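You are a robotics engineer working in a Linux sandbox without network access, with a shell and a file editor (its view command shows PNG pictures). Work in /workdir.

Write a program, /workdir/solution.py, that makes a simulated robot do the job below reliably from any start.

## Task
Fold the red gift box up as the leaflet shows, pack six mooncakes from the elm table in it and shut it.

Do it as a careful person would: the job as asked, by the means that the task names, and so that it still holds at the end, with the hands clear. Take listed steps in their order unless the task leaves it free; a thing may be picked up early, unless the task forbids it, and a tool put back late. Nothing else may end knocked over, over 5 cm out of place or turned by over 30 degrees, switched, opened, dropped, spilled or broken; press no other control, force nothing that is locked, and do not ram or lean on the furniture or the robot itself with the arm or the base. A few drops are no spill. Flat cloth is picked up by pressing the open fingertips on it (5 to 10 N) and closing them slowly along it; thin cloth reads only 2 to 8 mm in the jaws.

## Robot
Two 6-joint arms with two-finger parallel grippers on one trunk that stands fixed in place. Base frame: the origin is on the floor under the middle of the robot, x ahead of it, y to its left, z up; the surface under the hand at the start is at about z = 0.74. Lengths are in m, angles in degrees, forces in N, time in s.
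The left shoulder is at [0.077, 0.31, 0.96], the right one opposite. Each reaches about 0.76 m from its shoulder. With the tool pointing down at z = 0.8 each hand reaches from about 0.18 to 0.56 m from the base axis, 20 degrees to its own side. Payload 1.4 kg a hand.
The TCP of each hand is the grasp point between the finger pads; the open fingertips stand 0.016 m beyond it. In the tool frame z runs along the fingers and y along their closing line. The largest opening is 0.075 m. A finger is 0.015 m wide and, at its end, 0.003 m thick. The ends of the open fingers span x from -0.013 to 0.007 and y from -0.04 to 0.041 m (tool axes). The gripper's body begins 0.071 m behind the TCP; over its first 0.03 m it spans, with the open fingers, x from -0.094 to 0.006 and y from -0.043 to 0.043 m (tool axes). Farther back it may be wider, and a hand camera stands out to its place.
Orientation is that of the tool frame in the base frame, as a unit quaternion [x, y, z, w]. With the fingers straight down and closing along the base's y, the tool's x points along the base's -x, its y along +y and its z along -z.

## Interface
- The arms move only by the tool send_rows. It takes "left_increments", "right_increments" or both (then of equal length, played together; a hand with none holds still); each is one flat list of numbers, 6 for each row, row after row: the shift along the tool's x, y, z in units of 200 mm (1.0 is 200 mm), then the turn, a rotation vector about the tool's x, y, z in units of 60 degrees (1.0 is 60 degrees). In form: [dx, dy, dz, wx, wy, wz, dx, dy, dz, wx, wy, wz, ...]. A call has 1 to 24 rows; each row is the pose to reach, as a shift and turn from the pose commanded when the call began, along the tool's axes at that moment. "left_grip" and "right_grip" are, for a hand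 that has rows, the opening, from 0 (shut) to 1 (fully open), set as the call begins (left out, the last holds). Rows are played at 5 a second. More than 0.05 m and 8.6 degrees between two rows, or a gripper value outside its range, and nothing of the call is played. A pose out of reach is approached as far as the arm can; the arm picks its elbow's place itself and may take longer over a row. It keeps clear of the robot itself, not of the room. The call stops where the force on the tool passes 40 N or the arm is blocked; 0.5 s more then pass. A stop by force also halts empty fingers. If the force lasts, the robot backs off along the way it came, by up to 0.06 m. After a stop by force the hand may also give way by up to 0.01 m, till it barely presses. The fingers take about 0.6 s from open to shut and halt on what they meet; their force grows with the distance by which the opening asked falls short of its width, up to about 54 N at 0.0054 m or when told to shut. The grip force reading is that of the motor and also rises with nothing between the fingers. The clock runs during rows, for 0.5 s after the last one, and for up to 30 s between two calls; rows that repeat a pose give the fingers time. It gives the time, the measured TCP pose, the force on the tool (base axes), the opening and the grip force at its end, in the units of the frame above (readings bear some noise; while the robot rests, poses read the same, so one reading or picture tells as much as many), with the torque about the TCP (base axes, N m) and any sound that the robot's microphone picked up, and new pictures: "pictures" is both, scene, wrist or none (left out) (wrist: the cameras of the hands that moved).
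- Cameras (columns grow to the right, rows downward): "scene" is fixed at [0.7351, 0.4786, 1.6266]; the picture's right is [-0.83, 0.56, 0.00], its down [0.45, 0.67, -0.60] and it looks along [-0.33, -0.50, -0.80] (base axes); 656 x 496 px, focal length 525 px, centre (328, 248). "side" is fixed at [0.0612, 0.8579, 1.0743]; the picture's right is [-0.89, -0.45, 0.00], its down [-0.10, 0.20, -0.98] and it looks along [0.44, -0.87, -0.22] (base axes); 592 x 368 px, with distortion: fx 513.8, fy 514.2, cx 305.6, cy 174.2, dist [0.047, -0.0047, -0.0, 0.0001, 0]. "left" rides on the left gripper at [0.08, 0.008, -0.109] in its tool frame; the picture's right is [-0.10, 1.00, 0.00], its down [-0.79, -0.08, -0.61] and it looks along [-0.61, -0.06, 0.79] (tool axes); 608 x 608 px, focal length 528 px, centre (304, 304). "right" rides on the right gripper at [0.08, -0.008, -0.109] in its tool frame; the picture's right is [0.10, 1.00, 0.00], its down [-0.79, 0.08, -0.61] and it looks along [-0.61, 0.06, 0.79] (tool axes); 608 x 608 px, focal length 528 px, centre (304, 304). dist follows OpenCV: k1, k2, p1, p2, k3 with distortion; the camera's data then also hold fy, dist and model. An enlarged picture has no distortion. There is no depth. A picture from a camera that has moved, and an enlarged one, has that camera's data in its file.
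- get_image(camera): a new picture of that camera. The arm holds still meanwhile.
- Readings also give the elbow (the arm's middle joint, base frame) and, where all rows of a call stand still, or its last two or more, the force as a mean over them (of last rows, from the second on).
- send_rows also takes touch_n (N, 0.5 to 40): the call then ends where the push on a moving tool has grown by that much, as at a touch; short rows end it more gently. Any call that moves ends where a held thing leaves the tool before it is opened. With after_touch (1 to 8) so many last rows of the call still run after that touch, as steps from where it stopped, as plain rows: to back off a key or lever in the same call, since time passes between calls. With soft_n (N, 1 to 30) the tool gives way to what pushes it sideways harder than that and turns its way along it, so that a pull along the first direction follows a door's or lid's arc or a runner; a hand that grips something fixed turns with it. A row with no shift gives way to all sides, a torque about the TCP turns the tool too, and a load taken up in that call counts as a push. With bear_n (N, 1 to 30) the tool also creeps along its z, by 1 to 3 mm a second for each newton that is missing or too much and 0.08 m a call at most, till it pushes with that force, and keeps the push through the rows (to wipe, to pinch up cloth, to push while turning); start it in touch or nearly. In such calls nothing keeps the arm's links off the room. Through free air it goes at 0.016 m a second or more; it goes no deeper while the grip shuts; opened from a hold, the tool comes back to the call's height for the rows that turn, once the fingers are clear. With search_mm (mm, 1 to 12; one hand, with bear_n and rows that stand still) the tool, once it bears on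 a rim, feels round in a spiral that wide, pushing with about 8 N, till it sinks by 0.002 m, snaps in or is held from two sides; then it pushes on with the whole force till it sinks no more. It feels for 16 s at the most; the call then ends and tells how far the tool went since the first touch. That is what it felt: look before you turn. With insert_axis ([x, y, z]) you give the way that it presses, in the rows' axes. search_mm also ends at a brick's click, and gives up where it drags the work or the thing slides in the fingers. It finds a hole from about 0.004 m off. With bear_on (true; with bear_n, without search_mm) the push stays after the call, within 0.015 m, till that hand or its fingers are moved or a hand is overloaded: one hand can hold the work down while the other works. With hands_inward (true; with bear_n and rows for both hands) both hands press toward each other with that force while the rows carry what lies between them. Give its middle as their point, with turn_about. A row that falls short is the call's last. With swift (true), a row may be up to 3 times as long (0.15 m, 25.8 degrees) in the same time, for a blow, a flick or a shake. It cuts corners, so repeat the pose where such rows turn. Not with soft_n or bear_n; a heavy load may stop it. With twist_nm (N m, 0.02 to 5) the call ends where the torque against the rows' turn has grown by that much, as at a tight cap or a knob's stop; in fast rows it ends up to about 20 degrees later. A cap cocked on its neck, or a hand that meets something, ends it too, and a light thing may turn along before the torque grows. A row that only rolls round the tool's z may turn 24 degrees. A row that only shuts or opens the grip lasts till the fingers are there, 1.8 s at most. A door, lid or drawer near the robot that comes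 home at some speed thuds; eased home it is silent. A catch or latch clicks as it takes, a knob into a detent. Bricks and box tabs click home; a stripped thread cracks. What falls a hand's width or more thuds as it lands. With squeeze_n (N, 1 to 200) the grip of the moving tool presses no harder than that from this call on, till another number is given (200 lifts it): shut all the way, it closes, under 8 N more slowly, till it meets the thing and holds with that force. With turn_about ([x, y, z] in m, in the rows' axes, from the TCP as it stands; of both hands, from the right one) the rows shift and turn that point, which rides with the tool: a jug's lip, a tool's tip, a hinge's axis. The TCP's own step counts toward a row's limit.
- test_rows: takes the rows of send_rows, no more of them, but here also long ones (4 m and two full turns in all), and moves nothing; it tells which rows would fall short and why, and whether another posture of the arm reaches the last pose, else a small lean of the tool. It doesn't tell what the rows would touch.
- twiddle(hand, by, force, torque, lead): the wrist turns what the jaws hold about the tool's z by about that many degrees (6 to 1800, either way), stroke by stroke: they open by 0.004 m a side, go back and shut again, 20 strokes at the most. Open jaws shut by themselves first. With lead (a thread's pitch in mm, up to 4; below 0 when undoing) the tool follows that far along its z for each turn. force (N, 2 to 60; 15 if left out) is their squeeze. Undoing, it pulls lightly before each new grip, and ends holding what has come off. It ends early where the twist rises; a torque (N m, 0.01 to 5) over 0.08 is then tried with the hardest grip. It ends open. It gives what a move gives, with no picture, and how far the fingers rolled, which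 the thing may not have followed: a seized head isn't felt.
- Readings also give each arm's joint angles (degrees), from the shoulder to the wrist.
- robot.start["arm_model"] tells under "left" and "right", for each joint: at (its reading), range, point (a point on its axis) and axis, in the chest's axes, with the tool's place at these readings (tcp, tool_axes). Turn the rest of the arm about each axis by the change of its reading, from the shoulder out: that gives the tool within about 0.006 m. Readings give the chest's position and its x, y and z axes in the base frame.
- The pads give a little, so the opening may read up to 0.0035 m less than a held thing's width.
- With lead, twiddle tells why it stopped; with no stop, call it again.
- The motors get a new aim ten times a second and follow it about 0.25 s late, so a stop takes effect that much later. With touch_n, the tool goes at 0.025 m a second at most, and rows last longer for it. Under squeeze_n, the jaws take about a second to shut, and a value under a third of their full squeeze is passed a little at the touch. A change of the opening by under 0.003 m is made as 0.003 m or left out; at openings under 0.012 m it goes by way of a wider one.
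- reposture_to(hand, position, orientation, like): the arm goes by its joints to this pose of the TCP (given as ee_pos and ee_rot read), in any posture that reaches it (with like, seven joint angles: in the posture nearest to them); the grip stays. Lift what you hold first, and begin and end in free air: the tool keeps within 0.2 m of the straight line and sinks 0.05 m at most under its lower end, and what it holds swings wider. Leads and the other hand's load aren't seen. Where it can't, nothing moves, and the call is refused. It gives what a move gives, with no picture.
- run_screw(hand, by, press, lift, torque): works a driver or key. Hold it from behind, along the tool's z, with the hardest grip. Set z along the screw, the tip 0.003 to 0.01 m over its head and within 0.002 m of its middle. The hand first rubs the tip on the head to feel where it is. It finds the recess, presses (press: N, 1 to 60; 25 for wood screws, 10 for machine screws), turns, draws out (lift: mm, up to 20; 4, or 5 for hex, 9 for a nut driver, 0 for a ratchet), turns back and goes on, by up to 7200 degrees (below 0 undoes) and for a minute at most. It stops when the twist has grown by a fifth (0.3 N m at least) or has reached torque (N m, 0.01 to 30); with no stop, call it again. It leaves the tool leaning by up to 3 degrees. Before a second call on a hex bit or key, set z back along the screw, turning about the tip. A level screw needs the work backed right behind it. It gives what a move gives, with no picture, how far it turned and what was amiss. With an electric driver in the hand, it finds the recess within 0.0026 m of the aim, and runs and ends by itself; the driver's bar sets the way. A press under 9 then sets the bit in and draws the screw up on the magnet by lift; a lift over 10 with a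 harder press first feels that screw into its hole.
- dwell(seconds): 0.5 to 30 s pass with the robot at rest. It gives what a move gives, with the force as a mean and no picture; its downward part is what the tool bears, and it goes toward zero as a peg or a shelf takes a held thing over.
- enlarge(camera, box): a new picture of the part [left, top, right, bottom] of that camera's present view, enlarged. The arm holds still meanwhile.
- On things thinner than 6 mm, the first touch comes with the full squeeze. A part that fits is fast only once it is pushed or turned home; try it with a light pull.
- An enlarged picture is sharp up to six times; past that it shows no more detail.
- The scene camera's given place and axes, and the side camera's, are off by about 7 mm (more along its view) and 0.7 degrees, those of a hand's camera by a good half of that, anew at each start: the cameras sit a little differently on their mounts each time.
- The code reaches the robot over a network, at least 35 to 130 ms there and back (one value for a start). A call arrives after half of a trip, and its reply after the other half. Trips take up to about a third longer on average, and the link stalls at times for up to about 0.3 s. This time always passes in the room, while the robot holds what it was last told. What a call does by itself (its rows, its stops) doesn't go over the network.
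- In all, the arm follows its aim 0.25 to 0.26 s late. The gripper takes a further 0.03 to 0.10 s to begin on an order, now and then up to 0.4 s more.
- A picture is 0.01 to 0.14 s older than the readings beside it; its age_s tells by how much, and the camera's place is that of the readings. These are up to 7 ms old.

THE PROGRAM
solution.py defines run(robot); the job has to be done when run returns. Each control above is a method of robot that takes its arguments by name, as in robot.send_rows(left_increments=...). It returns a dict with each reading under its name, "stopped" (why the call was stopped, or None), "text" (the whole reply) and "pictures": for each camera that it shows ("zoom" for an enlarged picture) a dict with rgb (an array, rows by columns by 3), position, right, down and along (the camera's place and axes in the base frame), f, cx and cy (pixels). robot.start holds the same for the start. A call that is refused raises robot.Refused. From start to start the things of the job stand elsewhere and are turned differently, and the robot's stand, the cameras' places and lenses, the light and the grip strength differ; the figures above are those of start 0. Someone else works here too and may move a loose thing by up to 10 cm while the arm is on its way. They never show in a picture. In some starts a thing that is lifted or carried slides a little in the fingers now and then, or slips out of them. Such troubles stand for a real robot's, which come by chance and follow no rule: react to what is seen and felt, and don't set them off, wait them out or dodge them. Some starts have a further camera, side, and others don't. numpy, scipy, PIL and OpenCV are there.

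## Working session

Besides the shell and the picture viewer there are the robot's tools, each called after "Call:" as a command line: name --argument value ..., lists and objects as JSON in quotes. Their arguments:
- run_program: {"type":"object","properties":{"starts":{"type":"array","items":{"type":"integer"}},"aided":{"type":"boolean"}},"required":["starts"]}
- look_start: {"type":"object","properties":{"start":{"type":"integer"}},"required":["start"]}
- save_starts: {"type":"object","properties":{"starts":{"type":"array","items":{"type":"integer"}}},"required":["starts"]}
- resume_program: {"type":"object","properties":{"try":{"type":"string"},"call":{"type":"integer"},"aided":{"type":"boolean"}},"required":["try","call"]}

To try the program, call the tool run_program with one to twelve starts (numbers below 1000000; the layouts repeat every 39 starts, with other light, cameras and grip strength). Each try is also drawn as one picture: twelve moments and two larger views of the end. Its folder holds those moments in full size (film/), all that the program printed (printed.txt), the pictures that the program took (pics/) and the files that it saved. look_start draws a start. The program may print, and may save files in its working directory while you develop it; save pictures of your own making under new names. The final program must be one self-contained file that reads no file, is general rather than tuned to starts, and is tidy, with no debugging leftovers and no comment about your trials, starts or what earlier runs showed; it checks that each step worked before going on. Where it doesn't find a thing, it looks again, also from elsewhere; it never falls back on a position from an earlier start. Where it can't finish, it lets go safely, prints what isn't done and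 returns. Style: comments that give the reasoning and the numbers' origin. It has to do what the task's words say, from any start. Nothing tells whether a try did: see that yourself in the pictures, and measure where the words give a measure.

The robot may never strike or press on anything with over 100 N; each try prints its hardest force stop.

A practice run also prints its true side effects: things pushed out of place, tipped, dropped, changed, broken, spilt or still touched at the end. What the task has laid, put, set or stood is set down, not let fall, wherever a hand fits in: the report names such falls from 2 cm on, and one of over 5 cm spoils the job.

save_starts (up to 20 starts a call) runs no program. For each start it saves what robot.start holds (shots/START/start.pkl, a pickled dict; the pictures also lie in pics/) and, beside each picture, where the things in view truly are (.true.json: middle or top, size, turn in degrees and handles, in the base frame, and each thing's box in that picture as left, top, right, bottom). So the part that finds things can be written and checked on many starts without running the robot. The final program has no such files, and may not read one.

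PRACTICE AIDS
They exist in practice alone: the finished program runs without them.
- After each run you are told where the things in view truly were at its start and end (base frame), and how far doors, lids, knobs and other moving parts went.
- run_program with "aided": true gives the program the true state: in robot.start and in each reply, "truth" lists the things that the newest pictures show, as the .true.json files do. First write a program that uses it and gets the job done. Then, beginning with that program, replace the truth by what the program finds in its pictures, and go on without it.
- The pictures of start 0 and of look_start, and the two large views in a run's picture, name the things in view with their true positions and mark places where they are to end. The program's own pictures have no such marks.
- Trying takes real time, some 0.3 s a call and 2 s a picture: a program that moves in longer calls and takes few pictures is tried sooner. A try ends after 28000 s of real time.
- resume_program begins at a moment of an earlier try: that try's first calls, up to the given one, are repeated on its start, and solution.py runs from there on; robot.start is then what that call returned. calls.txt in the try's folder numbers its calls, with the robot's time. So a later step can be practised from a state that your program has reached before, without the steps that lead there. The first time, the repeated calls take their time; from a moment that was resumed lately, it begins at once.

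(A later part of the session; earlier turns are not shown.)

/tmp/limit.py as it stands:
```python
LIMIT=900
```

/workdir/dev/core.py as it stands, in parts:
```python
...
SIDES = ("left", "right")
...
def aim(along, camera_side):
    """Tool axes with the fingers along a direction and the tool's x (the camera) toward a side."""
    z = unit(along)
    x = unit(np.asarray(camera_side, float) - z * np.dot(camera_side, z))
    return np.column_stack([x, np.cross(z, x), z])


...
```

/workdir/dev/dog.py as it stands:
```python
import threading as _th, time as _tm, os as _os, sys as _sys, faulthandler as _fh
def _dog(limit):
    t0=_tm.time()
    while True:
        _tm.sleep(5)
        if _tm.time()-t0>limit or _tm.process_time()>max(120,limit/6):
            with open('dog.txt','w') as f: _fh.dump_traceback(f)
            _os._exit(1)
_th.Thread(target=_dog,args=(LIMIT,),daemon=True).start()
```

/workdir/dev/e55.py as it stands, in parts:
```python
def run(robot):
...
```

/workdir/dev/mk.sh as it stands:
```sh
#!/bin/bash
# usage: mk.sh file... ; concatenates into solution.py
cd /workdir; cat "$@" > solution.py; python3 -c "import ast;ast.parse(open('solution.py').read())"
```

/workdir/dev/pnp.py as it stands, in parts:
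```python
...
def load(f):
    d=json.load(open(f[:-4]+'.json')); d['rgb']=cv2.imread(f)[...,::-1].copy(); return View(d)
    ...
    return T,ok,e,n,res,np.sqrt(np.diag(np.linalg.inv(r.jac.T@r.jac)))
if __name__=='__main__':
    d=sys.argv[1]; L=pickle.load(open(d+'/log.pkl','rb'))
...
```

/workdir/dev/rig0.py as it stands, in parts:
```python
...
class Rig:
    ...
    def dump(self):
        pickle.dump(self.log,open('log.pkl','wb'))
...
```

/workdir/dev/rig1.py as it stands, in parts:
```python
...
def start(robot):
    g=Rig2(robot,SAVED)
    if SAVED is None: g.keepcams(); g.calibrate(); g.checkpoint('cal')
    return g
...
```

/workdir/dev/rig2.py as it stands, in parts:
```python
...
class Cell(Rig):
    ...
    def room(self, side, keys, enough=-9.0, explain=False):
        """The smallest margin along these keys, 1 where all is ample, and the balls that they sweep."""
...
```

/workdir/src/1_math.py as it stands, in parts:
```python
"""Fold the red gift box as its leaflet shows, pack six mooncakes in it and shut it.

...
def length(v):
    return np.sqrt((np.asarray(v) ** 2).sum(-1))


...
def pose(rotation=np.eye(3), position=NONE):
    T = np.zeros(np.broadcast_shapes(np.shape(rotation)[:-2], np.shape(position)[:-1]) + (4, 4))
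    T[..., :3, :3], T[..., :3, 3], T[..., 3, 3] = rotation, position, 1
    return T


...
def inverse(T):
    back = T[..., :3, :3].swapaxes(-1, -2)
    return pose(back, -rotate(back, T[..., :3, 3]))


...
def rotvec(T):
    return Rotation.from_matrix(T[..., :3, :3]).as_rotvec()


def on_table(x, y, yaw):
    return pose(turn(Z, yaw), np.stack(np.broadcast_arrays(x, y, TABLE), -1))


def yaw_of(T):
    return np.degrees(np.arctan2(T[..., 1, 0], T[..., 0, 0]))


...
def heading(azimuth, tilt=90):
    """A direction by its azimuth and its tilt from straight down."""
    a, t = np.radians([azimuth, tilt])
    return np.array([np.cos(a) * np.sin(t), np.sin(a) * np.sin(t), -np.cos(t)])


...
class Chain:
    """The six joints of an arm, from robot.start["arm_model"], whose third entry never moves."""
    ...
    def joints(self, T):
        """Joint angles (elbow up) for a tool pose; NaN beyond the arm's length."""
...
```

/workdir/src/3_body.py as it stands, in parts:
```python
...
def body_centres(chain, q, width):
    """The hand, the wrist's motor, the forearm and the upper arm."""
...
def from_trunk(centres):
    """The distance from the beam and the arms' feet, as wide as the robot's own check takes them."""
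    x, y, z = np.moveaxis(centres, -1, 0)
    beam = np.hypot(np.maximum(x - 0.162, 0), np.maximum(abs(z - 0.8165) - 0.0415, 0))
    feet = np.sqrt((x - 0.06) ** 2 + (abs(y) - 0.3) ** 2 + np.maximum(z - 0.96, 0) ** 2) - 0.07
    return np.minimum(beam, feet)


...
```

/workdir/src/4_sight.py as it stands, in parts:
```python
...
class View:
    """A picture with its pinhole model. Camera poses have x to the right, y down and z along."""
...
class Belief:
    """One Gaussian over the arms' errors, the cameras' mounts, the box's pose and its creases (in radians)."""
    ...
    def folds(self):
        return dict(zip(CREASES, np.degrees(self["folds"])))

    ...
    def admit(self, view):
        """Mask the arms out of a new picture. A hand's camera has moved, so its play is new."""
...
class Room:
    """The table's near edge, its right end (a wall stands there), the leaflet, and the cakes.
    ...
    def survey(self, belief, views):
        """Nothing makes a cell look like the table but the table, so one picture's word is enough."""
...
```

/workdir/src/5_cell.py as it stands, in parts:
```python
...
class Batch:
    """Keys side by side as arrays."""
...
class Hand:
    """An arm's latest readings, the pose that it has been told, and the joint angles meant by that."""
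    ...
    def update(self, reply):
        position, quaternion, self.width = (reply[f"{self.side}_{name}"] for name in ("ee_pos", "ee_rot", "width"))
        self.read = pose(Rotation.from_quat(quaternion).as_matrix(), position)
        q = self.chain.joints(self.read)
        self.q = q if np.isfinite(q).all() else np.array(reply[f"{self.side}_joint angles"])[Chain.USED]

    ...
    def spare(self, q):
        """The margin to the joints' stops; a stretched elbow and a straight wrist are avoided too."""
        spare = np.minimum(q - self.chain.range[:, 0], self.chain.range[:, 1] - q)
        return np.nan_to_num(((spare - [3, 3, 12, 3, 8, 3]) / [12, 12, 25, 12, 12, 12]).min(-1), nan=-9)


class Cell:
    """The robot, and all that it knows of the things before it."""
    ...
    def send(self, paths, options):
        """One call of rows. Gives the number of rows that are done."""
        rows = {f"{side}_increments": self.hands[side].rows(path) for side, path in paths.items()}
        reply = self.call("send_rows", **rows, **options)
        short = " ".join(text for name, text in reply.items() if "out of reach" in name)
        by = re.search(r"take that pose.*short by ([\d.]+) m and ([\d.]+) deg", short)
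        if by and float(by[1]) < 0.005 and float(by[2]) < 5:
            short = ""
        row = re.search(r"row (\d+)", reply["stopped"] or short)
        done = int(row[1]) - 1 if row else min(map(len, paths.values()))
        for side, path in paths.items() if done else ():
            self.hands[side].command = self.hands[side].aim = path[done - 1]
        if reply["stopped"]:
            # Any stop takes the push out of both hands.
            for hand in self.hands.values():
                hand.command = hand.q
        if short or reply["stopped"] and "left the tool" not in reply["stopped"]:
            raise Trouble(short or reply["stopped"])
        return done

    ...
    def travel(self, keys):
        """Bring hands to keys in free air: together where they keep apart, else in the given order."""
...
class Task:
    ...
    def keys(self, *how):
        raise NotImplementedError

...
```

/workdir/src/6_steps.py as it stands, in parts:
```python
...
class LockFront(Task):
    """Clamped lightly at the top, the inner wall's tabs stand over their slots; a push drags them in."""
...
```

```bash
cd /workdir; cat dev/sk2.py; cat dev/e53.py
```

```text
def carry(g, side, key, goal, lift=0.003):
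    """Slide the box to a pose by the panel that the hand holds."""
    motion = inverse(g.B) @ goal
    keys = [Key(pose(None, lift * Z) @ blend(np.eye(4), motion, u) @ key.T) for u in (0, 0.25, 0.5, 0.75, 1)]
    g.do(side, *keys, step=0.012, turn_step=4, hold=2)
    g.B = goal
    g.do(side, key.but(force=-2 * Z), tag='carried')


def lid_shape(share):
    soft = np.interp(share, [0, 0.6, 1], [0, 1, 0.45])
    return {"back": 50 * share - 12 * soft, "lid": 11 * soft, "flap": 1.5 * soft}, FLAT


def lid_up(g, hold):
    def make(lean, *how):
        b = Bite("flap", *how)
        k = b.lift(lid_shape, lean, 4, (1.5, 0.5))
        return [k[2], k[-2], k[4], b.held({"back": 60, "lid": 25}, 0.017, force=12 * Z), b.held({"back": 30, "lid": 26}, 0.017), b.held({"back": 30, "lid": 26}, 0.06, width=0.03)]
    found = g.rank(make, [[14, 22], [0, -0.04, 0.04], [-30, 30], [1, -1]], ["right"])
    g.say([(round(f[0], 2), f[1], f[2]) for f in found[:4]], g.room(found[0][1], found[0][3], explain=True))
    score, way, floor = pair(found, holds(g, "left", [(0, 0.02), (0, 0.035)], 26))
    g.say(score, way[:3], floor[:3])
    _, side, how, keys, _ = way
    hold = rehold(g, "left", hold, floor[3])
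    take_edge(g, side, Bite("flap", *how[1:]).lift(lid_shape, how[0], 4, (1.5, 0.5)))
    g.do(side, keys[3], tag='upright', pictures='wrist')
    wait(g, 5)
    g.do(side, keys[4], tag='eased')
    let_go(g, side, keys[4])
    return hold


def wing_keys(g, s, slant, flip, first, raised, out=0.018):
    name = ("wing", s)
    sign = PANELS[name][2][1]
    bite = Bite(name, sign * 0.036, -sign * slant, flip)
    lid = {"back": g.rest["back"], "lid": g.rest.get("lid", 0)}

    def at(angle, back=lid["back"], width=0.004):
        return bite.held({**lid, "back": back, name: angle}, out, width=width)

    flat = at(0).T
    start = at(first, width=0.03 + first * 0.0003)
    start = start.but(flat[:3, 3] - start.T[:3, 3], folds=lid)
    return [start.but(-0.045 * flat[:3, 2]), start, at(first), at(90, raised), at(OVER, raised), at(86),
            at(86, width=0.022), at(86, width=0.022).but(back=0.045)]


def wing(g, s):
    side = "right"
    found = g.rank(functools.partial(wing_keys, g, s), [[25, 45, 55, 65, 80], [1, -1], [0, 25, 50], [g.rest["back"] + d for d in (0, -10, 10)]], [side])
    found = sorted(found, key=lambda f: -(min(f[0], 0.8, between(f[4], g.body("left")) / 0.16) - f[2][2] / 300))
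    keys = found[0][3]
    g.say([(round(f[0], 2), f[2], round(between(f[4], g.body("left")), 3)) for f in found[:4]], g.room(side, keys, explain=True))
    g.travel(side, keys[0])
    g.do(side, keys[1], hold=1, tag='round', pictures='wrist')
    g.do(side, keys[2], grip=0, step=0.006, hold=2, tag='pinch', pictures='wrist')
    g.do(side, *keys[3:5], step=0.012, turn_step=7, tag='turned', pictures='wrist')
    wait(g, 10)
    g.do(side, keys[5], turn_step=8, tag='eased')
    g.do(side, keys[6], grip=keys[6].width, hold=2)
    g.do(side, keys[7], tag='off', pictures='wrist')
    g.rest["wing", s] = 85


def flap(g, over=118):
    side = "right"
    lid = {"back": g.rest["back"], "lid": g.rest["lid"]}
    def make(low, *how):
        b = Bite("flap", *how)
        def at(e, angle, **k): return b.held({"back": e / 2, "lid": e / 2, "flap": angle}, 0.017, **k)
        return [b.held(lid, 0.06, width=0.03), b.held(lid, 0.016, width=0.03), at((low + sum(lid.values())) / 2, 60), at(low, over, force=2 * Y - 2 * Z),
                at(45, 66), at(45, 66, width=0.025).but(back=0.045)]
    found = g.rank(make, [[10, 20, 30], [0, -0.04, 0.04], SLANTS, [1, -1]], [side], top=30)
    found = sorted(found, key=lambda f: -min(f[0], 0.8, between(f[4], g.body("left")) / 0.1) - f[2][0] / 200)
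    keys = found[0][3]
    g.say([(round(f[0], 2), f[2], round(between(f[4], g.body("left")), 3)) for f in found[:4]], g.room(side, keys, explain=True))
    g.travel(side, keys[0])
    g.do(side, keys[1], hold=1, tag='round')
    g.do(side, keys[1], grip=0, hold=2, tag='pinch')
    g.do(side, *keys[2:4], step=0.012, tag='turned', pictures='wrist')
    wait(g, 8)
    g.do(side, keys[4], tag='eased')
    let_go(g, side, keys[4], 0.025)


def beak(wall, outer, across, force, slant, flip, folds=None):
    """Distances out from the box's middle and up, in mm."""
    s = 1 if wall == "back" else -1
    R = Bite(wall, 0, slant, flip).held({wall: 90}, 0).T[:3, :3]
    outer, across = np.array([0, s * outer[0], outer[1]]) * MM, np.array([0, -s * across[0], across[1]]) * MM
    T = pose(turn(X, angle_about(-s * Y, across, X)) @ R, outer + across / 2 + 0.004 * abs(np.sin(np.radians(slant))) * Z)
    return Key(T, np.linalg.norm(across), (0, -s * force[0], force[1]), folds=folds, touch=("inner", "rim", "front", "back", "lid", "flap"))


def outside(name, out, folds, off=0.0):
    """Out and up, in mm, of a point on a panel's outer face."""
    return apply(fold(folds)[name], on_panel(name, 0, out * MM, -CARD / 2 - off * MM))[1:] / MM


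def sweep_keys(g, slant, flip):
    def key(point, tilt, force, back, lid):
        across = 2 * np.array([np.cos(np.radians(tilt)), np.sin(np.radians(tilt))])
        return beak("back", point, across, force, slant, flip, {"back": back, "lid": lid})
    def on(back, lid, d, tilt, force=(0, 0), off=1):
        return key(outside("lid", d, {"back": back, "lid": lid}, off), tilt, force, back, lid)
    b, l = g.rest["back"], g.rest["lid"]
    return [on(b, l, 175, 55, off=25), on(b, l, 112, 55, off=22), on(max(b, 30), max(l, 40), 108, 55), on(max(b, 45), 55, 85, 52, (1, 0)),
            on(58, 52, 40, 50, (3, 0)), key((87, 31), 48, (6, 0), 72, 35), key((76, 28), 45, (7, 0), 90, 30)]


def stand_lid(g, hold):
    found = g.rank(functools.partial(sweep_keys, g), [SLANTS, [1, -1]], ["right"])
    found = sorted(found, key=lambda f: -min(f[0], 0.8, between(f[4], g.body("left")) / 0.1))
    keys = found[0][3]
    g.say([(round(f[0], 2), f[2], round(between(f[4], g.body("left")), 3)) for f in found[:4]], g.room("right", keys, explain=True))
    g.travel("right", keys[0], grip=0)
    g.do("right", keys[1], tag='under')
    for key in keys[2:]:
        both(g, {"right": [key], "left": [hold.but(force=hold.force - 0.7 * key.force)]}, 0.012, tag='push')
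    g.call('get_image', camera='scene')
    wait(g, 9)
    both(g, {"right": [key.but(0.03 * Y, force=0 * Z), key.but(0.03 * Y, back=0.08, force=0 * Z)], "left": [hold, hold]}, tag='off')


def pack(g, cakes):
    spots = [np.array([x, y, 0]) * MM for x in (-55, 0, 55) for y in (31, -23)]
    placed = []
    while cakes:
        spot = spots.pop(0)
        best = None
        for n, cake in enumerate(cakes):
            at = apply(inverse(g.B), [cake[0], cake[1], 0.74])
            side = "left" if cake[1] > 0 else "right"
            def hand(point, tilt, R): return Key(pose(R, point + Z * (0.014 - 0.006 * np.cos(np.radians(tilt))) + R[:, 2] * 0.006), 0.066, touch=("floor",))
            for tilt in (0, 15, 30, 40, 48):
                g.things = np.array([[*c, 0.026] for k, c in enumerate(cakes) if k != n] + placed).reshape(-1, 4)
                def pick(swing, roll):
                    k = hand(at, tilt, leaning(g, side, at, tilt, swing, roll if tilt == 0 else 0))
                    return [k, k.but(0.05 * Z)]
                def put(azimuth):
                    k = hand(spot + CARD * Z, tilt, aim(heading(azimuth, tilt), -heading(azimuth))).but(width=0.054)
                    return [k, k.but(0.06 * Z)]
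                a = g.rank(pick, [[0, -25, 25], [0, -50, 50] if tilt == 0 else [0]], [side], top=1, must=False)
                g.things = np.zeros((0, 4))
                b = g.rank(put, [[45, 135, -45, -135]], [side], top=1, must=False)
                if a and b:
                    score = min(a[0][0], b[0][0], 0.6) - tilt / 300 * (1 if spot[0] > -0.01 else -0.3)
                    if best is None or score > best[0]: best = score, n, side, tilt, a[0], b[0]
        score, n, side, tilt, a, b = best
        g.say('cake', cakes[n], spot, score, side, tilt, a[:3], b[:3])
        cakes.pop(n); g.things = np.array([[*c, 0.026] for c in cakes] + placed).reshape(-1, 4)
        g.travel(side, a[3][1], squeeze_n=200)
        g.do(side, a[3][0], hold=1, tag='round')
        g.do(side, a[3][0], grip=0, squeeze_n=4, hold=6, tag='held', pictures='wrist')
        g.do(side, a[3][1])
        g.travel(side, b[3][1], grip=0, pictures='wrist')
        g.do(side, b[3][0].but(0.003 * Z), step=0.01, hold=1, tag='down')
        g.do(side, b[3][0].but(0.003 * Z), grip=0.056, hold=2, tag='open')
        g.do(side, b[3][1], pictures='wrist')
        g.say([(apply(inverse(g.B), t['centre']) * 1000).round().tolist() for t in g.last['truth'] if t['name'] == 'mooncake'])
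        placed.append([*apply(g.B, spot + 0.015 * Z), 0.024])
        g.park(side)
    g.things = np.zeros((0, 4))
    for side in SIDES: g.play({side: [g.h[side].cmd]}, squeeze_n=200)


def shut_lid(g):
    def folds(theta, flap=70): return {"back": 90, "lid": 90 - theta, "flap": flap}

    def pusher(*how):
        def tip(theta, d, tilt, force, off=0):
            across = 2 * np.array([np.cos(np.radians(tilt)), np.sin(np.radians(tilt))])
            return beak("back", outside("lid", d, folds(theta), off), across, force, *how, folds(theta))
        def wall(out, up, force): return beak("back", (out, up), (1.4, 1.4), force, *how, folds(25))
        return sweep_keys(g, *how) + [tip(100, 60, 50, (0, 0), 25), tip(90, 110, 50, (0, 0), 8), tip(62, 80, 45, (4, -3)), tip(44, 78, 42, (2.5, -2.5)), tip(33, 74, 40, (1.5, -2.5)),
             tip(26, 40, 42, (0, 0), 25), wall(96, 60, (0, 0)), wall(90, 26, (0, 0)), wall(76, 26, (1, 0)), wall(76, 26, (7, 0)), wall(76, 26, (3, 0)), wall(100, 30, (0, 0)), wall(120, 90, (0, 0))]

    def tucker(*how):
        def key(theta, flap, force, wider=(0, 0)):
            L, U = outside("flap", 21, folds(theta, flap)) + wider, outside("lid", 116, folds(theta))
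            return beak("front", (-L[0], L[1]), U - L, force, *how, folds(theta, flap))
        seat = beak("front", (77, 28), (15, 12), (0, -10), *how)
        return [seat.but((0, -0.012, 0.04), force=0 * Z), seat, key(26, 72, (0, 0), (-20, -4)).but(0.045 * Z), key(26, 72, (0, -2), (-20, -4)), key(26, 72, (0, -2)),
                key(24, 108, (7, -2)), key(15, 108, (7, -3)), key(10, 108, (7, -5)),
                key(9, 90, (0, -3), (-16, 3)), key(0, 90, (0, -14), (-16, 6))]

    a, b = g.rank(tucker, [[0, 20], [1, -1]], ["left"])[0], g.rank(pusher, [[0, 20], [1, -1]], ["right"])[0]
    L, R = a[3], b[3]
    g.say(a[:3], b[:3], g.room('left', L, explain=True), g.room('right', R, explain=True),
          [round(between(g.room('left', [l])[1], g.room('right', [r])[1]), 3) for l, r in ((L[1], R[11]), (L[2], R[11]), (L[3], R[11]), (L[5], R[16]))])
    g.travel("left", L[0])
    g.do("left", L[1].but(-0.004 * Y, force=0 * Z), L[1], step=0.01, tag='seat')
    g.travel("right", R[0], grip=0)
    g.do("right", R[1], tag='under')
    for i, key in enumerate(R[2:12], 2):
        both(g, {"right": [key], "left": [L[1].but(force=L[1].force - key.force * Y)]}, 0.012, tag='push %d' % i)
        if i in (6, 11): wait(g, 4)
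    g.do("left", L[1].but(force=0 * Z), L[0].but(-0.015 * Y), L[2].but(-0.04 * Y), L[2], grip=L[2].width, tag='ready', pictures='both')
    g.do("left", L[3], step=0.01, tag='vee', pictures='both')
    g.do("right", *R[12:16], tag='brace', pictures='both')
    g.do("left", L[4], grip=L[4].width, hold=1, tag='fit', pictures='both')
    for l, r in zip(L[5:9], [R[16], R[16], R[16], R[15]]):
        both(g, {"right": [r], "left": [l]}, 0.008, 1, grips={"left": l.width}, tag='tuck')
        g.call('get_image', camera='left')
    g.do("right", *R[18:20], tag='off')
    g.do("left", L[9], grip=L[9].width, step=0.008, tag='home', pictures='both')
    g.park("right")
    wait(g, 8)
    g.do("left", L[9].but(force=0 * Z), L[9].but(0.07 * Z, force=0 * Z), step=0.01, tag='off', pictures='both')
    g.park("left")
def work(g):
    g.sync()
    def folds(theta, flap=70): return {"back": 88, "lid": 92 - theta, "flap": flap}
    how=(0,1)
    def tip(theta, d, tilt, force, off=0):
        across = 2 * np.array([np.cos(np.radians(tilt)), np.sin(np.radians(tilt))])
        return beak("back", outside("lid", d, folds(theta), off), across, force, *how, folds(theta))
    def wall(out, up, force): return beak("back", (out, up), (1.4, 1.4), force, *how, folds(25))
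    seat = beak("front", (77, 28), (15, 12), (0, -10), 20, -1)
    free=seat.but(force=0*Z)
    def make(*lhow):
        def key(theta, force, short=0, up=0):
            f=folds(theta,101)
            L=outside("flap",13.5,f); n=outside("flap",13.5,f,1)-L
            along=outside("lid",137,f)-outside("lid",136,f)
            L=L+short*along+(0,up)
            k=beak("front", (-L[0], L[1]), -70*n, force, *lhow, folds(theta, 106 if short==0 else 70))
            k.at=np.array([0,0.035,0])*-np.sign(k.T[1,1])
            return k
        return [key(18,(0,0),34,70), key(18,(0,-3),34), key(19,(2,-3),12), key(21,(8,-5)), key(15,(8,-6)), key(8,(8,-7)), key(8,(0,-4),6), key(8,(0,-4),16), key(8,(0,-4),32), key(-1,(0,-12),32)]
    f=g.rank(make,[[0,20],[1,-1]],['left'])[0]; L=f[3]
    g.do("left", free, free.but((0,-.05,.012)), tag='out')
    g.do("left", free.but((0,-.07,.02)), L[0].but((0,-.05,0)), tag='out')
    g.do("left", L[0], grip=L[0].width, tag='ready', pictures='both')
    g.do("left", L[1], step=0.01, tag='down', pictures='both')
    g.do("right", tip(26, 60, 42, (0, 0), 30), wall(110, 85, (0, 0)), wall(105, 24, (0, 0)), wall(77, 24, (1, 0)), tag='brace', pictures='both')
    for l, f in zip(L[2:7], [2,8,8,8,0]):
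        both(g, {"right": [wall(77,24,(f,0))], "left": [l]}, 0.008, 1, tag='tuck')
        g.call('get_image', camera='left')
    g.do("right", wall(100, 30, (0, 0)), wall(120, 90, (0, 0)), tag='off')
    g.do("left", L[7], tag='over', pictures='both'); g.do("left", L[8], tag='over', pictures='both')
    g.do("left", L[9], step=0.008, tag='home', pictures='both')
    g.park("right")
    wait(g, 8)
    k=L[9]
    g.do("left", k.but(force=0 * Z), k.but(0.07 * Z, force=0 * Z), step=0.01, tag='off', pictures='both')
    g.park("left")
    g.sync(); wait(g,10); g.sync(); g.zoom((0,0,30),.13)
```

```bash
mkdir -p /tmp/w; cd /workdir; cat > dev/base.py <<'EOF'
import os
os.environ.setdefault('OMP_NUM_THREADS','1'); os.environ.setdefault('OPENBLAS_NUM_THREADS','1')
import glob,pickle,sys,json,time
for f in sorted(glob.glob('/workdir/src/[1-7]_*.py')): exec(compile(open(f).read(),f,'exec'))
np.set_printoptions(precision=2,suppress=True,linewidth=200)
cv2.setNumThreads(1)
EOF
cp dev/base.py /tmp/w/base.py
cat > dev/mock.py <<'EOF'
# kinematic dry run: python3 dev/mock.py 3 5 7 [-v]
exec(open('/workdir/dev/base.py').read())
VERB='-v' in sys.argv
class Fake:
    class Refused(Exception): pass
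    def __init__(s,n):
        s.start=pickle.load(open(f'/workdir/shots/{n}/start.pkl','rb'))
        s.T={k:pose(Rotation.from_quat(s.start[k+'_ee_rot']).as_matrix(),s.start[k+'_ee_pos']) for k in SIDES}
        s.w={k:.075 for k in SIDES}; s.t=0; s.calls=0; s.pics=0
        s.things=[t for f in glob.glob(f'/workdir/shots/{n}/pics/*.true.json') for t in json.load(open(f))['things']]
    def reply(s):
        r={'stopped':None,'time':s.t}
        for k in SIDES:
            r[k+'_ee_pos']=s.T[k][:3,3].tolist(); r[k+'_ee_rot']=Rotation.from_matrix(s.T[k][:3,:3]).as_quat().tolist(); r[k+'_width']=s.w[k]; r[k+'_joint angles']=s.start[k+'_joint angles']
        s.calls+=1
        if s.calls>3000: raise SystemExit('too many calls')
        return r
    def send_rows(s,**a):
        ns=set()
        for k in SIDES:
            if k+'_grip' in a:
                assert k+'_increments' in a, 'grip without rows'
                assert 0<=a[k+'_grip']<=1
                s.w[k]=a[k+'_grip']*.075
            if k+'_increments' in a:
                R=np.reshape(a[k+'_increments'],(-1,6)); ns.add(len(R)); assert 1<=len(R)<=24 and np.isfinite(R).all()
                Ts=pose(Rotation.from_rotvec(R[:,3:]*np.radians(60)).as_matrix(),R[:,:3]*.2)
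                st=inverse(np.concatenate([[np.eye(4)],Ts[:-1]]))@Ts
                d,an=length(st[:,:3,3]).max(),np.degrees(length(rotvec(st))).max()
                if d>.05 or an>8.6: print('   !!! ROW LIMIT',d,an)
                s.T[k]=s.T[k]@Ts[-1]
        assert len(ns)==1
        s.t+=ns.pop()*.2+.6
        return s.reply()
    def dwell(s,seconds): s.t+=seconds; return s.reply()
def m_cal(c):
    r=c.robot; b=next(t for t in r.things if t['name']=='red gift box')
    c.belief.box=on_table(*b['centre'][:2],b['yaw'])
    views=[c.belief.admit(View(r.start['pictures'][n],c.hands,n)) for n in ('scene',*SIDES)]
    c.room.survey(c.belief,views)
    for t in r.things:
        if t['name']=='mooncake':
            p=np.array([*t['centre'][:2],TABLE+CAKE_HEIGHT])
            if all(length(p-o)>.02 for o in c.room.loose): c.room.loose.append(p)
    print('box',b['centre'][:2],b['yaw']%360,'edge %.2f end %.2f'%(c.room.edge,c.room.end),'leaflet x %.2f'%c.room.leaflet[:,0].min(),len(c.room.loose),'cakes')
    m_look(c)
def m_look(c,*a,**k):
    lookouts = {side: c.lookouts(side) for side in sorted(SIDES, key=lambda side: -c.tip(side)[2, 3])}
    c.travel({side: keys[0] for side, keys in lookouts.items()}); c.robot.pics+=3
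def m_glance(c,side,*a,**k): c.robot.pics+=1
Cell.calibrate,Cell.look,Cell.glance=m_cal,m_look,m_glance
Cell.check_grip=lambda *a,**k:None
Cell.picture=lambda c,n:None
_admit=Belief.admit
Belief.admit=lambda b,v: v and _admit(b,v)
Room.notice=lambda r,b,v:list(r.loose)
Belief.discover=lambda b,v:1
_push=LockFront.push
def push(s,*a): _push(s,*a); s.cell.clicks=2
LockFront.push=push
_both=Cell.both
def both(c,keys,*a,**k):
    _both(c,keys,*a,**k)
    for side in keys:
        q=c.joints(side,Batch(keys[side][-1:],c.belief.folds),c.belief.box)[0][0]
        c.robot.true=getattr(c.robot,'true',{}); c.robot.true[side]=(c.robot.T[side].copy(),q); c.hands[side].q=q
Cell.both=both
_upd=Hand.update
def cls(c):
    for s in c.__subclasses__(): yield s; yield from cls(s)
LOG=[]
def wrap(C):
    f=C.__dict__.get('do')
    if not f: return
    def do(s,way,aid):
        t=s.cell.robot.t
        w=way[1] if isinstance(s,Pack) else way
        sc=min(w.score,aid.score if aid else 9)
        LOG.append((s.name,getattr(s,'planned',sc)))
        if VERB: print('  %-22s %5.2f'%(s.name,getattr(s,'planned',sc)),w.side,w.how,'%.2f'%w.score,aid and (aid.how,round(aid.score,2)),'t=%.0f cpu=%.1f'%(t,time.process_time()-C0), ('-> %s %.0f'%(s.goal[:2,3],yaw_of(s.goal)%360)) if hasattr(s,'goal') else '')
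        return f(s,way,aid)
    C.do=do
for C in list(cls(Task)): wrap(C)
def wrapplan(C):
    f=C.__dict__['plan']
    def plan(s,box,*a,**k):
        r=f(s,box,*a,**k)
        if np.allclose(box,s.cell.belief.box): s.planned=r[0]
        return r
    C.plan=plan
for C in [Task]+list(cls(Task)):
    if 'plan' in C.__dict__: wrapplan(C)
def short(n): return n if isinstance(n,str) else ''.join(w[0] for w in n[0].split())+'NF'[n[1]<0]
if __name__=='__main__':
  for n in [int(a) for a in sys.argv[1:] if a[0]!='-']:
    print('==',n,end=' '); C0=time.process_time(); LOG.clear()
    r=Fake(n); run(r)
    print('  ',' '.join('%s:%.1f'%(short(a).replace('cake ','c'),b) if b<.45 else short(a).replace('cake ','c') for a,b in LOG))
    print('   sim %.0f s, %d calls, %d pics, cpu %.0f'%(r.t,r.calls,r.pics,time.process_time()-C0),flush=True)
EOF
timeout 500 python3 dev/mock.py 32 -v
```

```text
== 32 box [0.422, 0.037] 181.0 edge 0.27 end -0.44 leaflet x 0.69 6 cakes
  RaiseSides              0.56 right ((30, 30), 115, -0.03, 30, -1) 0.76 ((-0.045, 20, 90, 0), np.float64(0.97)) t=3 cpu=2.1 
  Carry                   1.03 left (('side', 1), 0, 0, 1) 1.03 None t=50 cpu=3.2 -> [0.42 0.06] 156
  ('side', 1)             0.93 right (147, 0, 35, -1) 0.93 None t=67 cpu=3.8 
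  ('side', -1)            0.65 right (140, 0.045, -20, 1) 0.65 None t=97 cpu=4.3 Traceback (most recent call last):
  File "/workdir/dev/mock.py", line 97, in <module>
    r=Fake(n); run(r)
               ~~~^^^
  File "/workdir/src/7_main.py", line 66, in run
    task = next_task(cell, goes)
  File "/workdir/src/7_main.py", line 27, in next_task
    return FoldEar(cell, (ear, s))
  File "/workdir/src/6_steps.py", line 290, in __init__
    places = (-0.1, -0.135) * (abs(folds["front"]) < 8) + (0.16, 0.19, 0.22) * (abs(folds["back"] + folds["lid"]) < 8)
             ~~~~~~~~~~~~~~~^~~~~~~~~~~~~~~~~~~~~~~~~~~
TypeError: can't multiply sequence by non-int of type 'numpy.bool'
```

```bash
cd /workdir; sed -i 's|return dict(zip(CREASES, np.degrees(self\["folds"\])))|return dict(zip(CREASES, np.degrees(self["folds"]).tolist()))|' src/4_sight.py; timeout 500 python3 dev/mock.py 32 -v
```

```text
== 32 box [0.422, 0.037] 181.0 edge 0.27 end -0.44 leaflet x 0.69 6 cakes
  RaiseSides              0.56 right ((30, 30), 115, -0.03, 30, -1) 0.76 ((-0.045, 20, 90, 0), np.float64(0.97)) t=3 cpu=2.1 
  Carry                   1.03 left (('side', 1), 0, 0, 1) 1.03 None t=50 cpu=3.4 -> [0.42 0.06] 156
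  ('side', 1)             0.93 right (147, 0, 35, -1) 0.93 None t=67 cpu=3.9 
  ('side', -1)            0.65 right (140, 0.045, -20, 1) 0.65 None t=97 cpu=4.5 
  Carry                   1.03 left (('side', 1), 0, 0, 1) 1.03 None t=128 cpu=17.6 -> [0.42 0.03] 172
  ('back ear', 1)         0.51 right (0, 1, 34) 0.77 ((-0.135, 0, 180, 0), np.float64(1.04)) t=145 cpu=18.4 
  Carry                   1.03 left (('side', 1), 0, 0, 1) 1.03 None t=178 cpu=25.1 -> [0.39 0.03] 156
  ('back ear', -1)        0.54 right (0, 1, 0) 0.81 ((-0.135, 0, 240, 0), np.float64(1.05)) t=195 cpu=25.7 
  ('front ear', 1)        1.03 left (0, -1, 0) 1.03 ((0.19, 0, 180, 0), np.float64(1.03)) t=229 cpu=26.2 
  ('front ear', -1)       0.78 left (36, -1, 34) 0.78 ((0.22, 0, 150, 0), np.float64(1.02)) t=262 cpu=26.8 
  Carry                   0.96 right (('side', -1), 0, -20, 1) 0.96 None t=295 cpu=37.1 -> [0.42 0.06] 156
  Carry                   1.03 left (('side', 1), 0, 0, 1) 1.03 None t=312 cpu=47.4 -> [0.42 0.06] 164
  Carry                   1.03 left (('side', 1), 0, 0, 1) 1.03 None t=329 cpu=57.5 -> [0.42 0.06] 156
  Carry                   1.03 left (('side', 1), 0, 0, 1) 1.03 None t=345 cpu=67.7 -> [0.42 0.06] 164
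  CreaseRim               0.23 left (12, -0.018, 30, -1) 1.03 ((0.04, 30, 270, 0), np.float64(0.94)) t=361 cpu=68.5 
  Carry                   1.03 left (('side', 1), 0, 0, 1) 1.03 None t=413 cpu=73.4 -> [0.42 0.06] 156
  Carry                   1.03 left (('side', 1), 0, 0, 1) 1.03 None t=430 cpu=78.3 -> [0.42 0.06] 164
  Carry                   1.03 left (('side', 1), 0, 0, 1) 1.03 None t=446 cpu=83.0 -> [0.42 0.06] 156
  Carry                   1.03 left (('side', 1), 0, 0, 1) 1.03 None t=462 cpu=87.9 -> [0.42 0.06] 164
  RollFront               0.27 left (20, -1) 0.71 ((0.05, 30, 270, 0), np.float64(0.93)) t=478 cpu=88.4 
  Carry                   1.04 left ('front', 0, 0, -1) 1.04 None t=534 cpu=96.5 -> [0.42 0.06] 156
  Carry                   1.04 left ('front', 0, 0, -1) 1.04 None t=547 cpu=104.0 -> [0.42 0.06] 164
  Carry                   1.04 left ('front', 0, 0, -1) 1.04 None t=560 cpu=112.1 -> [0.42 0.06] 156
  Carry                   1.04 left ('front', 0, 0, -1) 1.04 None t=572 cpu=119.6 -> [0.42 0.06] 164
  LiftLid                 0.17 right (14, 0, -30, 1) 0.62 ((0.02, 30, 90, 0), np.float64(0.95)) t=585 cpu=120.4 
  Carry                   1.03 left ('front', 0, 0, -1) 1.03 None t=625 cpu=125.3 -> [0.42 0.06] 148
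  ('wing', -1)            0.45 right (65, 1, 0, 0) 0.45 ((0, -1, 0), np.float64(1.03)) t=638 cpu=126.0 
  Carry                   1.03 left ('front', 0, 0, -1) 1.03 None t=671 cpu=131.3 -> [0.42 0.06] 156
  ('wing', 1)             0.54 right (45, -1, 50, 0) 0.54 ((0, -1, 0), np.float64(1.04)) t=684 cpu=132.0 
  Carry                   1.03 left ('front', 0, 0, -1) 1.03 None t=715 cpu=133.9 -> [0.42 0.03] 164
  flap                    0.82 right (10, -0.04, -20, 1) 0.82 ((0, -1, 0), np.float64(1.03)) t=728 cpu=134.7 
  cake 1                  0.65 left (18, 135) 1.06 ((18, 150, 0), np.float64(1.02)) t=759 cpu=136.1 
  cake 2                  0.63 left (30, 180) 1.02 ((30, 135, 0), np.float64(0.9)) t=779 cpu=137.2 
  cake 3                  0.65 right (18, 165) 1.05 ((18, 195, 0), np.float64(1.06)) t=797 cpu=138.3 
  cake 4                  0.64 right (18, 135) 1.04 ((18, 225, 0), np.float64(1.02)) t=819 cpu=139.3 
  cake 5                  0.64 left (18, 105) 1.03 ((18, 210, 0), np.float64(0.81)) t=842 cpu=139.9 
  cake 6                  0.37 right (30, 210) 1.03 ((30, 150, 0), np.float64(0.34)) t=863 cpu=140.5 
  Carry                   1.03 left ('front', 0, 0, -1) 1.03 None t=884 cpu=145.6 -> [0.42 0.06] 156
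  Carry                   1.03 left ('front', 0, 0, -1) 1.03 None t=897 cpu=151.3 -> [0.42 0.06] 148
  Carry                   1.03 left ('front', 0, 0, -1) 1.03 None t=910 cpu=157.8 -> [0.42 0.06] 156
  Carry                   1.03 left ('front', 0, 0, -1) 1.03 None t=923 cpu=163.9 -> [0.42 0.06] 148
  ShutLid                -0.40 left (35, -1) 0.92 ((20, 1), np.float64(0.22)) t=935 cpu=164.4 
  PressLid                1.04 left (0, 90) 1.04 None t=985 cpu=165.0 
   RaiseSides Carry sN sF Carry beN Carry beF feN feF Carry Carry Carry Carry CreaseRim:0.2 Carry Carry Carry Carry RollFront:0.3 Carry Carry Carry Carry LiftLid:0.2 Carry wF Carry wN Carry flap c1 c2 c3 c4 c5 c6:0.4 Carry Carry Carry Carry ShutLid:-0.4 PressLid
   sim 1000 s, 452 calls, 181 pics, cpu 165
```

```bash
cd /workdir; grep -l test_rows dev/*.py; grep -rh "other arm\|other hand" runs/*/out.txt | cut -c1-330 | sort | uniq | head -12; ls runs | tail -8; cat dev/e55.py | head -60
```

```text
dev/e18.py
dev/e8.py
10 right cmd [96.9, 27.7, 11.3] at [96.9, 27.7, 11.3] F [2.2, -1.0, 7.4] w 0.075 ['row 1 (row 1: the arm would meet the other arm; short by 0.007 m and 2.0 degrees)'] 
106 SHORT ['row 20 (row 20: the arm would meet the other arm; short by 0.004 m and 4.0 degrees)']
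11 right cmd [96.9, 27.7, 11.3] at [96.9, 27.7, 11.3] F [1.9, -1.7, 7.0] w 0.075 ['row 1 (row 1: the arm would meet the other arm; short by 0.006 m and 1.0 degrees)'] 
12 right cmd [96.9, 27.7, 11.3] at [96.9, 27.7, 11.3] F [2.3, -1.2, 7.5] w 0.075 ['row 1 (row 1: the arm would meet the other arm; short by 0.007 m and 1.0 degrees)'] 
13 SHORT ['row 16 (row 16: the arm would meet the other arm; short by 0.021 m and 4.0 degrees)']
13 right cmd [96.9, 27.7, 11.3] at [96.9, 27.7, 11.3] F [2.3, -0.4, 7.9] w 0.075 ['row 1 (row 1: the arm would meet the other arm; short by 0.007 m and 1.0 degrees)'] 
14 right cmd [96.9, 27.7, 11.3] at [96.9, 27.7, 11.3] F [1.9, -0.4, 6.9] w 0.075 ['row 1 (row 1: the arm would meet the other arm; short by 0.008 m and 1.0 degrees)']  box [0.0, 0.0] 0
15 SHORT ['row 17 (row 17: the arm would meet the other arm; short by 0.01 m and 3.0 degrees)']
15 right cmd [96.9, 27.7, 11.3] at [96.9, 27.7, 11.3] F [1.3, -1.5, 6.5] w 0.075 ['row 1 (row 1: the arm would meet the other arm; short by 0.008 m and 1.0 degrees)'] 
16 SHORT ['row 22 (row 22: the arm would meet the other arm; short by 0.005 m and 1.0 degrees)']
16 right cmd [96.9, 27.7, 11.3] at [96.9, 27.7, 11.3] F [1.8, -0.9, 6.7] w 0.075 ['row 1 (row 1: the arm would meet the other arm; short by 0.008 m and 0.0 degrees)'] 
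163 SHORT ['row 6 (row 6: the arm would meet the other arm; short by 0.017 m and 3.0 degrees)']
087_start37
087_start4
088_start23
088_start30
088_start35
088_start36
088_start37
088_start4
def run(robot):
    g=Cell(robot,None); g.cache={}; g.rest={}; g.things=np.zeros((0,4)); g.keepcams(); g.b=Belief(); g.B=truth_box(robot.start)
    rng=np.random.default_rng(1); data=[]
    def joint(side,T,**k):
        h=g.h[side]; p=g.joint_path(side,[h.chain.joints(T)],.04,7.5); return g.play({side:p+p[-1:]},**k)
    def keep(cam,r):
        p=dict(r['pictures'][cam]); data.append(dict(cam=cam,pic=p,read={s:h.read for s,h in g.h.items()},width={s:h.width for s,h in g.h.items()},truth=r.get('truth')))
    try:
        for side,sg in (('left',1),('right',-1)): joint(side,g.radial(side,[0.2,0.45*sg,0.97]))
        keep('scene',g.call('get_image',camera='scene'))
        keep('zoom',g.zoom((0,60,0),.25))
        for side,sg in (('left',1),('right',-1)):
            h=g.h[side]; mount=inverse(pose(Rotation.from_quat(robot.start[side+'_ee_rot']).as_matrix(),robot.start[side+'_ee_pos']))@View(robot.start['pictures'][side]).T
            n=0
            for _ in range(1500):
                if n>=13: break
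                target=apply(g.B,[rng.uniform(-.08,.08),rng.uniform(-.1,.2),0])
                R=g.radial(side,target,rng.uniform(-5,45),rng.uniform(-100,100),rng.uniform(-35,35))[:3,:3]
                ray=R@mount[:3,:3]@unit([0,-.27,1]); T=pose(R,target-ray*rng.uniform(.25,.36)-R@mount[:3,3])
                if h.chain.margin(T)<10 or T[2,3]<.85 or T[0,3]>g.B[0,3]+.05 or T[1,3]*sg<-.12: continue
                path=g.joint_path(side,[h.chain.joints(T)],.04,7.5)
                balls=np.vstack([g.balls(side,h.chain.joints(P_),.075)[:-8] for P_ in path])
                if (balls[:,2]-balls[:,3]).min()<.80 or from_trunk(balls)<.01 or balls[:,0].max()>g.B[0,3]+.16 or between(balls,g.body(other(side)))<.12: continue
                r=joint(side,T,pictures='wrist'); n+=1
                keep(side,r)
                if n%4==0: g.call('dwell',seconds=1.5)
            joint(side,g.radial(side,[0.2,0.45*sg,0.97]))
    finally:
        g.dump(); pickle.dump(dict(start=robot.start,data=data),open('data.pkl','wb'))
```

```bash
cd /workdir; cat > dev/e56.py <<'EOF'
import pickle, time
def run(robot):
    start=robot.start; chest=pose(np.transpose(start["chest axes"]), start["chest position"])
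    H={s:Hand(s,Chain(start["arm_model"][s],chest),start) for s in SIDES}
    rng=np.random.default_rng(0); data=[]; out=open('out.txt','w')
    def sample(s,p):
        for _ in range(200):
            az=rng.uniform(-180,180); t=rng.uniform(0,55); R=aim(heading(az,t),heading(rng.uniform(0,360)))
            Ts=np.array([pose(R,p+H[s].sign*d*Y) for d in (0.13,0.06,0,-0.06)])
            q=H[s].chain.joints(Ts)
            if H[s].spare(q).min()>0 and (from_trunk(body_centres(H[s].chain,q,.075)[:,:-4])-RADII[:-4]).min()>.01: return Ts
    def rows(s,Ts):
        st=inverse(H[s].read)@Ts
        return np.hstack([st[:,:3,3]/.2,rotvec(st)/np.radians(60)]).ravel().tolist()
    t0=time.time()
    for i in range(700):
        p=np.array([rng.uniform(.3,.5),rng.uniform(-.08,.12),.8])
        A=sample('left',p); B=sample('right',p+rng.uniform(-1,1,3)*[.1,0,.05])
        if A is None or B is None: continue
        r=robot.test_rows(left_increments=rows('left',A[[0,3]]),right_increments=rows('right',B[[0,3]]))
        data.append((A[[0,3]],B[[0,3]],r['text']))
        if i<6: print({k:v for k,v in r.items() if k!='text'},file=out,flush=True)
        if time.time()-t0>400: break
    pickle.dump(dict(start={k:v for k,v in start.items() if k!='pictures'},data=data),open('data.pkl','wb'))
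EOF
echo "LIMIT=900" > /tmp/limit.py; dev/mk.sh src/[1-5]_*.py /tmp/limit.py dev/dog.py dev/e56.py
```

```text
(no output)
```

Call:
run_program --starts '[32]'

```text
start 32: the program ran to its end; ended at 48 s after 700 calls; force stops 0; side effects: none; picture: runs/089_start32/film.png
truly, at the start (base frame, m): red gift box middle [0.422, 0.037, 0.741], turned -179.0 degrees; mooncake middle [0.487, -0.297, 0.753], turned -10.0 degrees; red gift box inside top [0.422, 0.035, 0.743], turned -179.0 degrees; mooncake middle [0.638, -0.2, 0.753], turned 44.0 degrees; mooncake middle [0.501, 0.286, 0.753], turned -73.0 degrees; mooncake middle [0.642, 0.145, 0.753], turned 20.0 degrees; mooncake middle [0.407, -0.313, 0.753], turned -39.0 degrees; mooncake middle [0.353, 0.274, 0.753], turned -104.0 degrees; red gift box right lid wing middle [0.317, -0.152, 0.741], turned to 0.0 degrees (shut 90.0, open 0.0); red gift box right back ear middle [0.306, -0.059, 0.741], turned to 0.0 degrees (shut 90.0, open 0.0); red gift box lid middle [0.425, -0.147, 0.741], turned to 0.0 degrees (shut 90.0, open 0.0); red gift box back wall middle [0.423, -0.058, 0.741], turned to -0.0 degrees (shut 90.0, open 0.0); red gift box right side middle [0.305, 0.035, 0.741], turned to 0.0 degrees (shut 90.0, open 0.0); red gift box lid flap middle [0.426, -0.233, 0.741], turned to 0.0 degrees (shut 90.0, open 0.0); green lead middle [0.393, 0.445, 0.742]; wide green plug middle [0.372, 0.559, 0.744], turned -107.0 degrees
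truly, at the end (base frame, m): red gift box middle [0.422, 0.037, 0.741], turned -179.0 degrees; mooncake middle [0.487, -0.297, 0.753], turned -10.0 degrees; red gift box inside top [0.422, 0.035, 0.743], turned -179.0 degrees; mooncake middle [0.638, -0.2, 0.753], turned 44.0 degrees; mooncake middle [0.501, 0.286, 0.753], turned -73.0 degrees; mooncake middle [0.642, 0.145, 0.753], turned 20.0 degrees; mooncake middle [0.407, -0.313, 0.753], turned -39.0 degrees; mooncake middle [0.353, 0.274, 0.753], turned -104.0 degrees; red gift box right lid wing middle [0.317, -0.152, 0.741], turned to 0.0 degrees (shut 90.0, open 0.0); red gift box right back ear middle [0.306, -0.059, 0.741], turned to 0.0 degrees (shut 90.0, open 0.0); red gift box lid middle [0.425, -0.147, 0.741], turned to 0.0 degrees (shut 90.0, open 0.0); red gift box back wall middle [0.423, -0.058, 0.741], turned to -0.0 degrees (shut 90.0, open 0.0); red gift box right side middle [0.305, 0.035, 0.741], turned to 0.0 degrees (shut 90.0, open 0.0); red gift box lid flap middle [0.426, -0.233, 0.741], turned to 0.0 degrees (shut 90.0, open 0.0); green lead middle [0.393, 0.445, 0.742]; wide green plug middle [0.372, 0.559, 0.744], turned -107.0 degrees
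truly, parts that move: red gift box right lid wing turns from 90 (shut) to 0 (open) degrees: 0 at the start, 0 to 0 on the way, 0 at the end; red gift box right back ear turns from 90 (shut) to 0 (open) degrees: 0 at the start, 0 to 0 on the way, 0 at the end; red gift box lid turns from 90 (shut) to 0 (open) degrees: 0 at the start, 0 to 0 on the way, 0 at the end; red gift box back wall turns from 90 (shut) to 0 (open) degrees: -0 at the start, -0 to -0 on the way, -0 at the end; red gift box right side turns from 90 (shut) to 0 (open) degrees: 0 at the start, 0 to 0 on the way, 0 at the end; red gift box lid flap turns from 90 (shut) to 0 (open) degrees: 0 at the start, 0 to 0 on the way, 0 at the end
```

```bash
cd /workdir; cut -c1-900 runs/089_start32/out.txt; python3 -c "
import pickle,re,collections
d=pickle.load(open('runs/089_start32/data.pkl','rb'))['data']
print(d[0][2]); print(collections.Counter(re.sub(r'[\d.]+','#',t)[:260] for a,b,t in d).most_common(12))"
```

```text
{'stopped': None, 'left hand would fall short': 'row 2 (row 2: the arm would meet the other arm; short by 0.119 m and 0.0 degrees; no clear posture reaches the last pose from here; it does with the tool turned by [-7.0, 10.0, -8.0] degrees about the base axes)', 'right hand would fall short': 'row 2 (row 2: the arm would meet the other arm; short by 0.121 m and 0.0 degrees; another posture of the arm reaches the last pose)', 'pictures': {}}
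{'stopped': None, 'left hand would fall short': 'row 2 (row 2: the arm would meet the other arm; short by 0.038 m and 0.0 degrees; another posture of the arm reaches the last pose)', 'right hand would fall short': 'row 2 (row 2: the arm would meet the other arm; short by 0.036 m and 0.0 degrees; another posture of the arm reaches the last pose)', 'pictures': {}}
{'stopped': None, 'left hand would fall short': 'row 2 (row 2: the arm would meet the other arm; short by 0.105 m and 0.0 degrees; another posture of the arm reaches the last pose)', 'right hand would fall short': 'row 2 (row 2: the arm would meet the other arm; short by 0.086 m and 0.0 degrees; another posture of the arm reaches the last pose)', 'pictures': {}}
{'stopped': None, 'left hand would fall short': 'row 2 (row 2: the arm would meet the other arm; short by 0.024 m and 0.0 degrees; no clear posture reaches the last pose from here; it does with the tool turned by [-1.0, 9.0, -12.0] degrees about the base axes)', 'right hand would fall short': 'row 2 (row 2: the arm would meet the other arm; short by 0.026 m and 0.0 degrees; another posture of the arm reaches the last pose)', 'pictures': {}}
{'stopped': None, 'left hand would fall short': 'row 2 (row 2: the arm would meet the other arm; short by 0.131 m and 0.0 degrees; another posture of the arm reaches the last pose)', 'right hand would fall short': 'row 2 (row 2: the arm would meet the other arm; short by 0.141 m and 0.0 degrees; another posture of the arm reaches the last pose)', 'pictures': {}}
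{'stopped': None, 'left hand would fall short': 'row 2 (row 2: the arm would meet the other arm; short by 0.121 m and 0.0 degrees; another posture of the arm reaches the last pose)', 'right hand would fall short': 'row 2 (row 2: the arm would meet the other arm; short by 0.12 m and 0.0 degrees; another posture of the arm reaches the last pose)', 'pictures': {}}
left hand would fall short: row 2 (row 2: the arm would meet the other arm; short by 0.119 m and 0.0 degrees; no clear posture reaches the last pose from here; it does with the tool turned by [-7.0, 10.0, -8.0] degrees about the base axes)
right hand would fall short: row 2 (row 2: the arm would meet the other arm; short by 0.121 m and 0.0 degrees; another posture of the arm reaches the last pose)
[('left hand would fall short: row # (row #: the arm would meet the other arm; short by # m and # degrees; another posture of the arm reaches the last pose)\nright hand would fall short: row # (row #: the arm would meet the other arm; short by # m and # degrees; a', 289), ('every row is in reach', 97), ('left hand would fall short: row # (row #: the arm would meet the other arm; short by # m and # degrees; no clear posture reaches the last pose from here; it does with the tool turned by [-#, -#, -#] degrees about the base axes)\nright hand would fall short: row', 89), ('left hand would fall short: row # (row #: the arm would meet the other arm; short by # m and # degrees; no clear posture reaches the last pose from here; it does with the tool turned by [-#, -#, #] degrees about the base axes)\nright hand would fall short: row ', 63), ('left hand would fall short: row # (row #: the arm would meet the other arm; short by # m and # degrees; no clear posture reaches the last pose from here; it does with the tool turned by [-#,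 #, -#] degrees about the base axes)\nright hand would fall short: row ', 42), ('left hand would fall short: row # (row #: the arm would meet the other arm; short by # m and # degrees; no clear posture reaches the last pose from here)\nright hand would fall short: row # (row #: the arm would meet the other arm; short by # m and # degrees; a', 31), ('left hand would fall short: row # (row #: the arm would meet the other arm; short by # m and # degrees; no clear posture reaches the last pose from here; it does with the tool turned by [#, -#, #] degrees about the base axes)\nright hand would fall short: row #', 25), ('left hand would fall short: row # (row #: the arm would meet the other arm; short by # m and # degrees; no clear posture reaches the last pose from here; it does with the tool turned by [#, -#, -#] degrees about the base axes)\nright hand would fall short: row ', 23), ('left hand would fall short: row # (row #: the arm would meet the other arm; short by # m and # degrees; no clear posture reaches the last pose from here; it does with the tool turned by [-#, #, #] degrees about the base axes)\nright hand would fall short: row #', 23), ('left hand would fall short: row # (row #: the arm would meet the other arm; short by # m and # degrees; another posture of the arm reaches the last pose)', 6), ('left hand would fall short: row # (row #: the arm would meet the other arm; short by # m and # degrees; no clear posture reaches the last pose from here; it does with the tool turned by [-#, -#, #] degrees about the base axes)', 2), ('left hand would fall short: row #, # (row #: the arm would meet the other arm; short by # m and # degrees; no clear posture reaches the last pose from here)\nright hand would fall short: row # (row #: the arm would meet the other arm; short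 by # m and # degrees', 2)]
```

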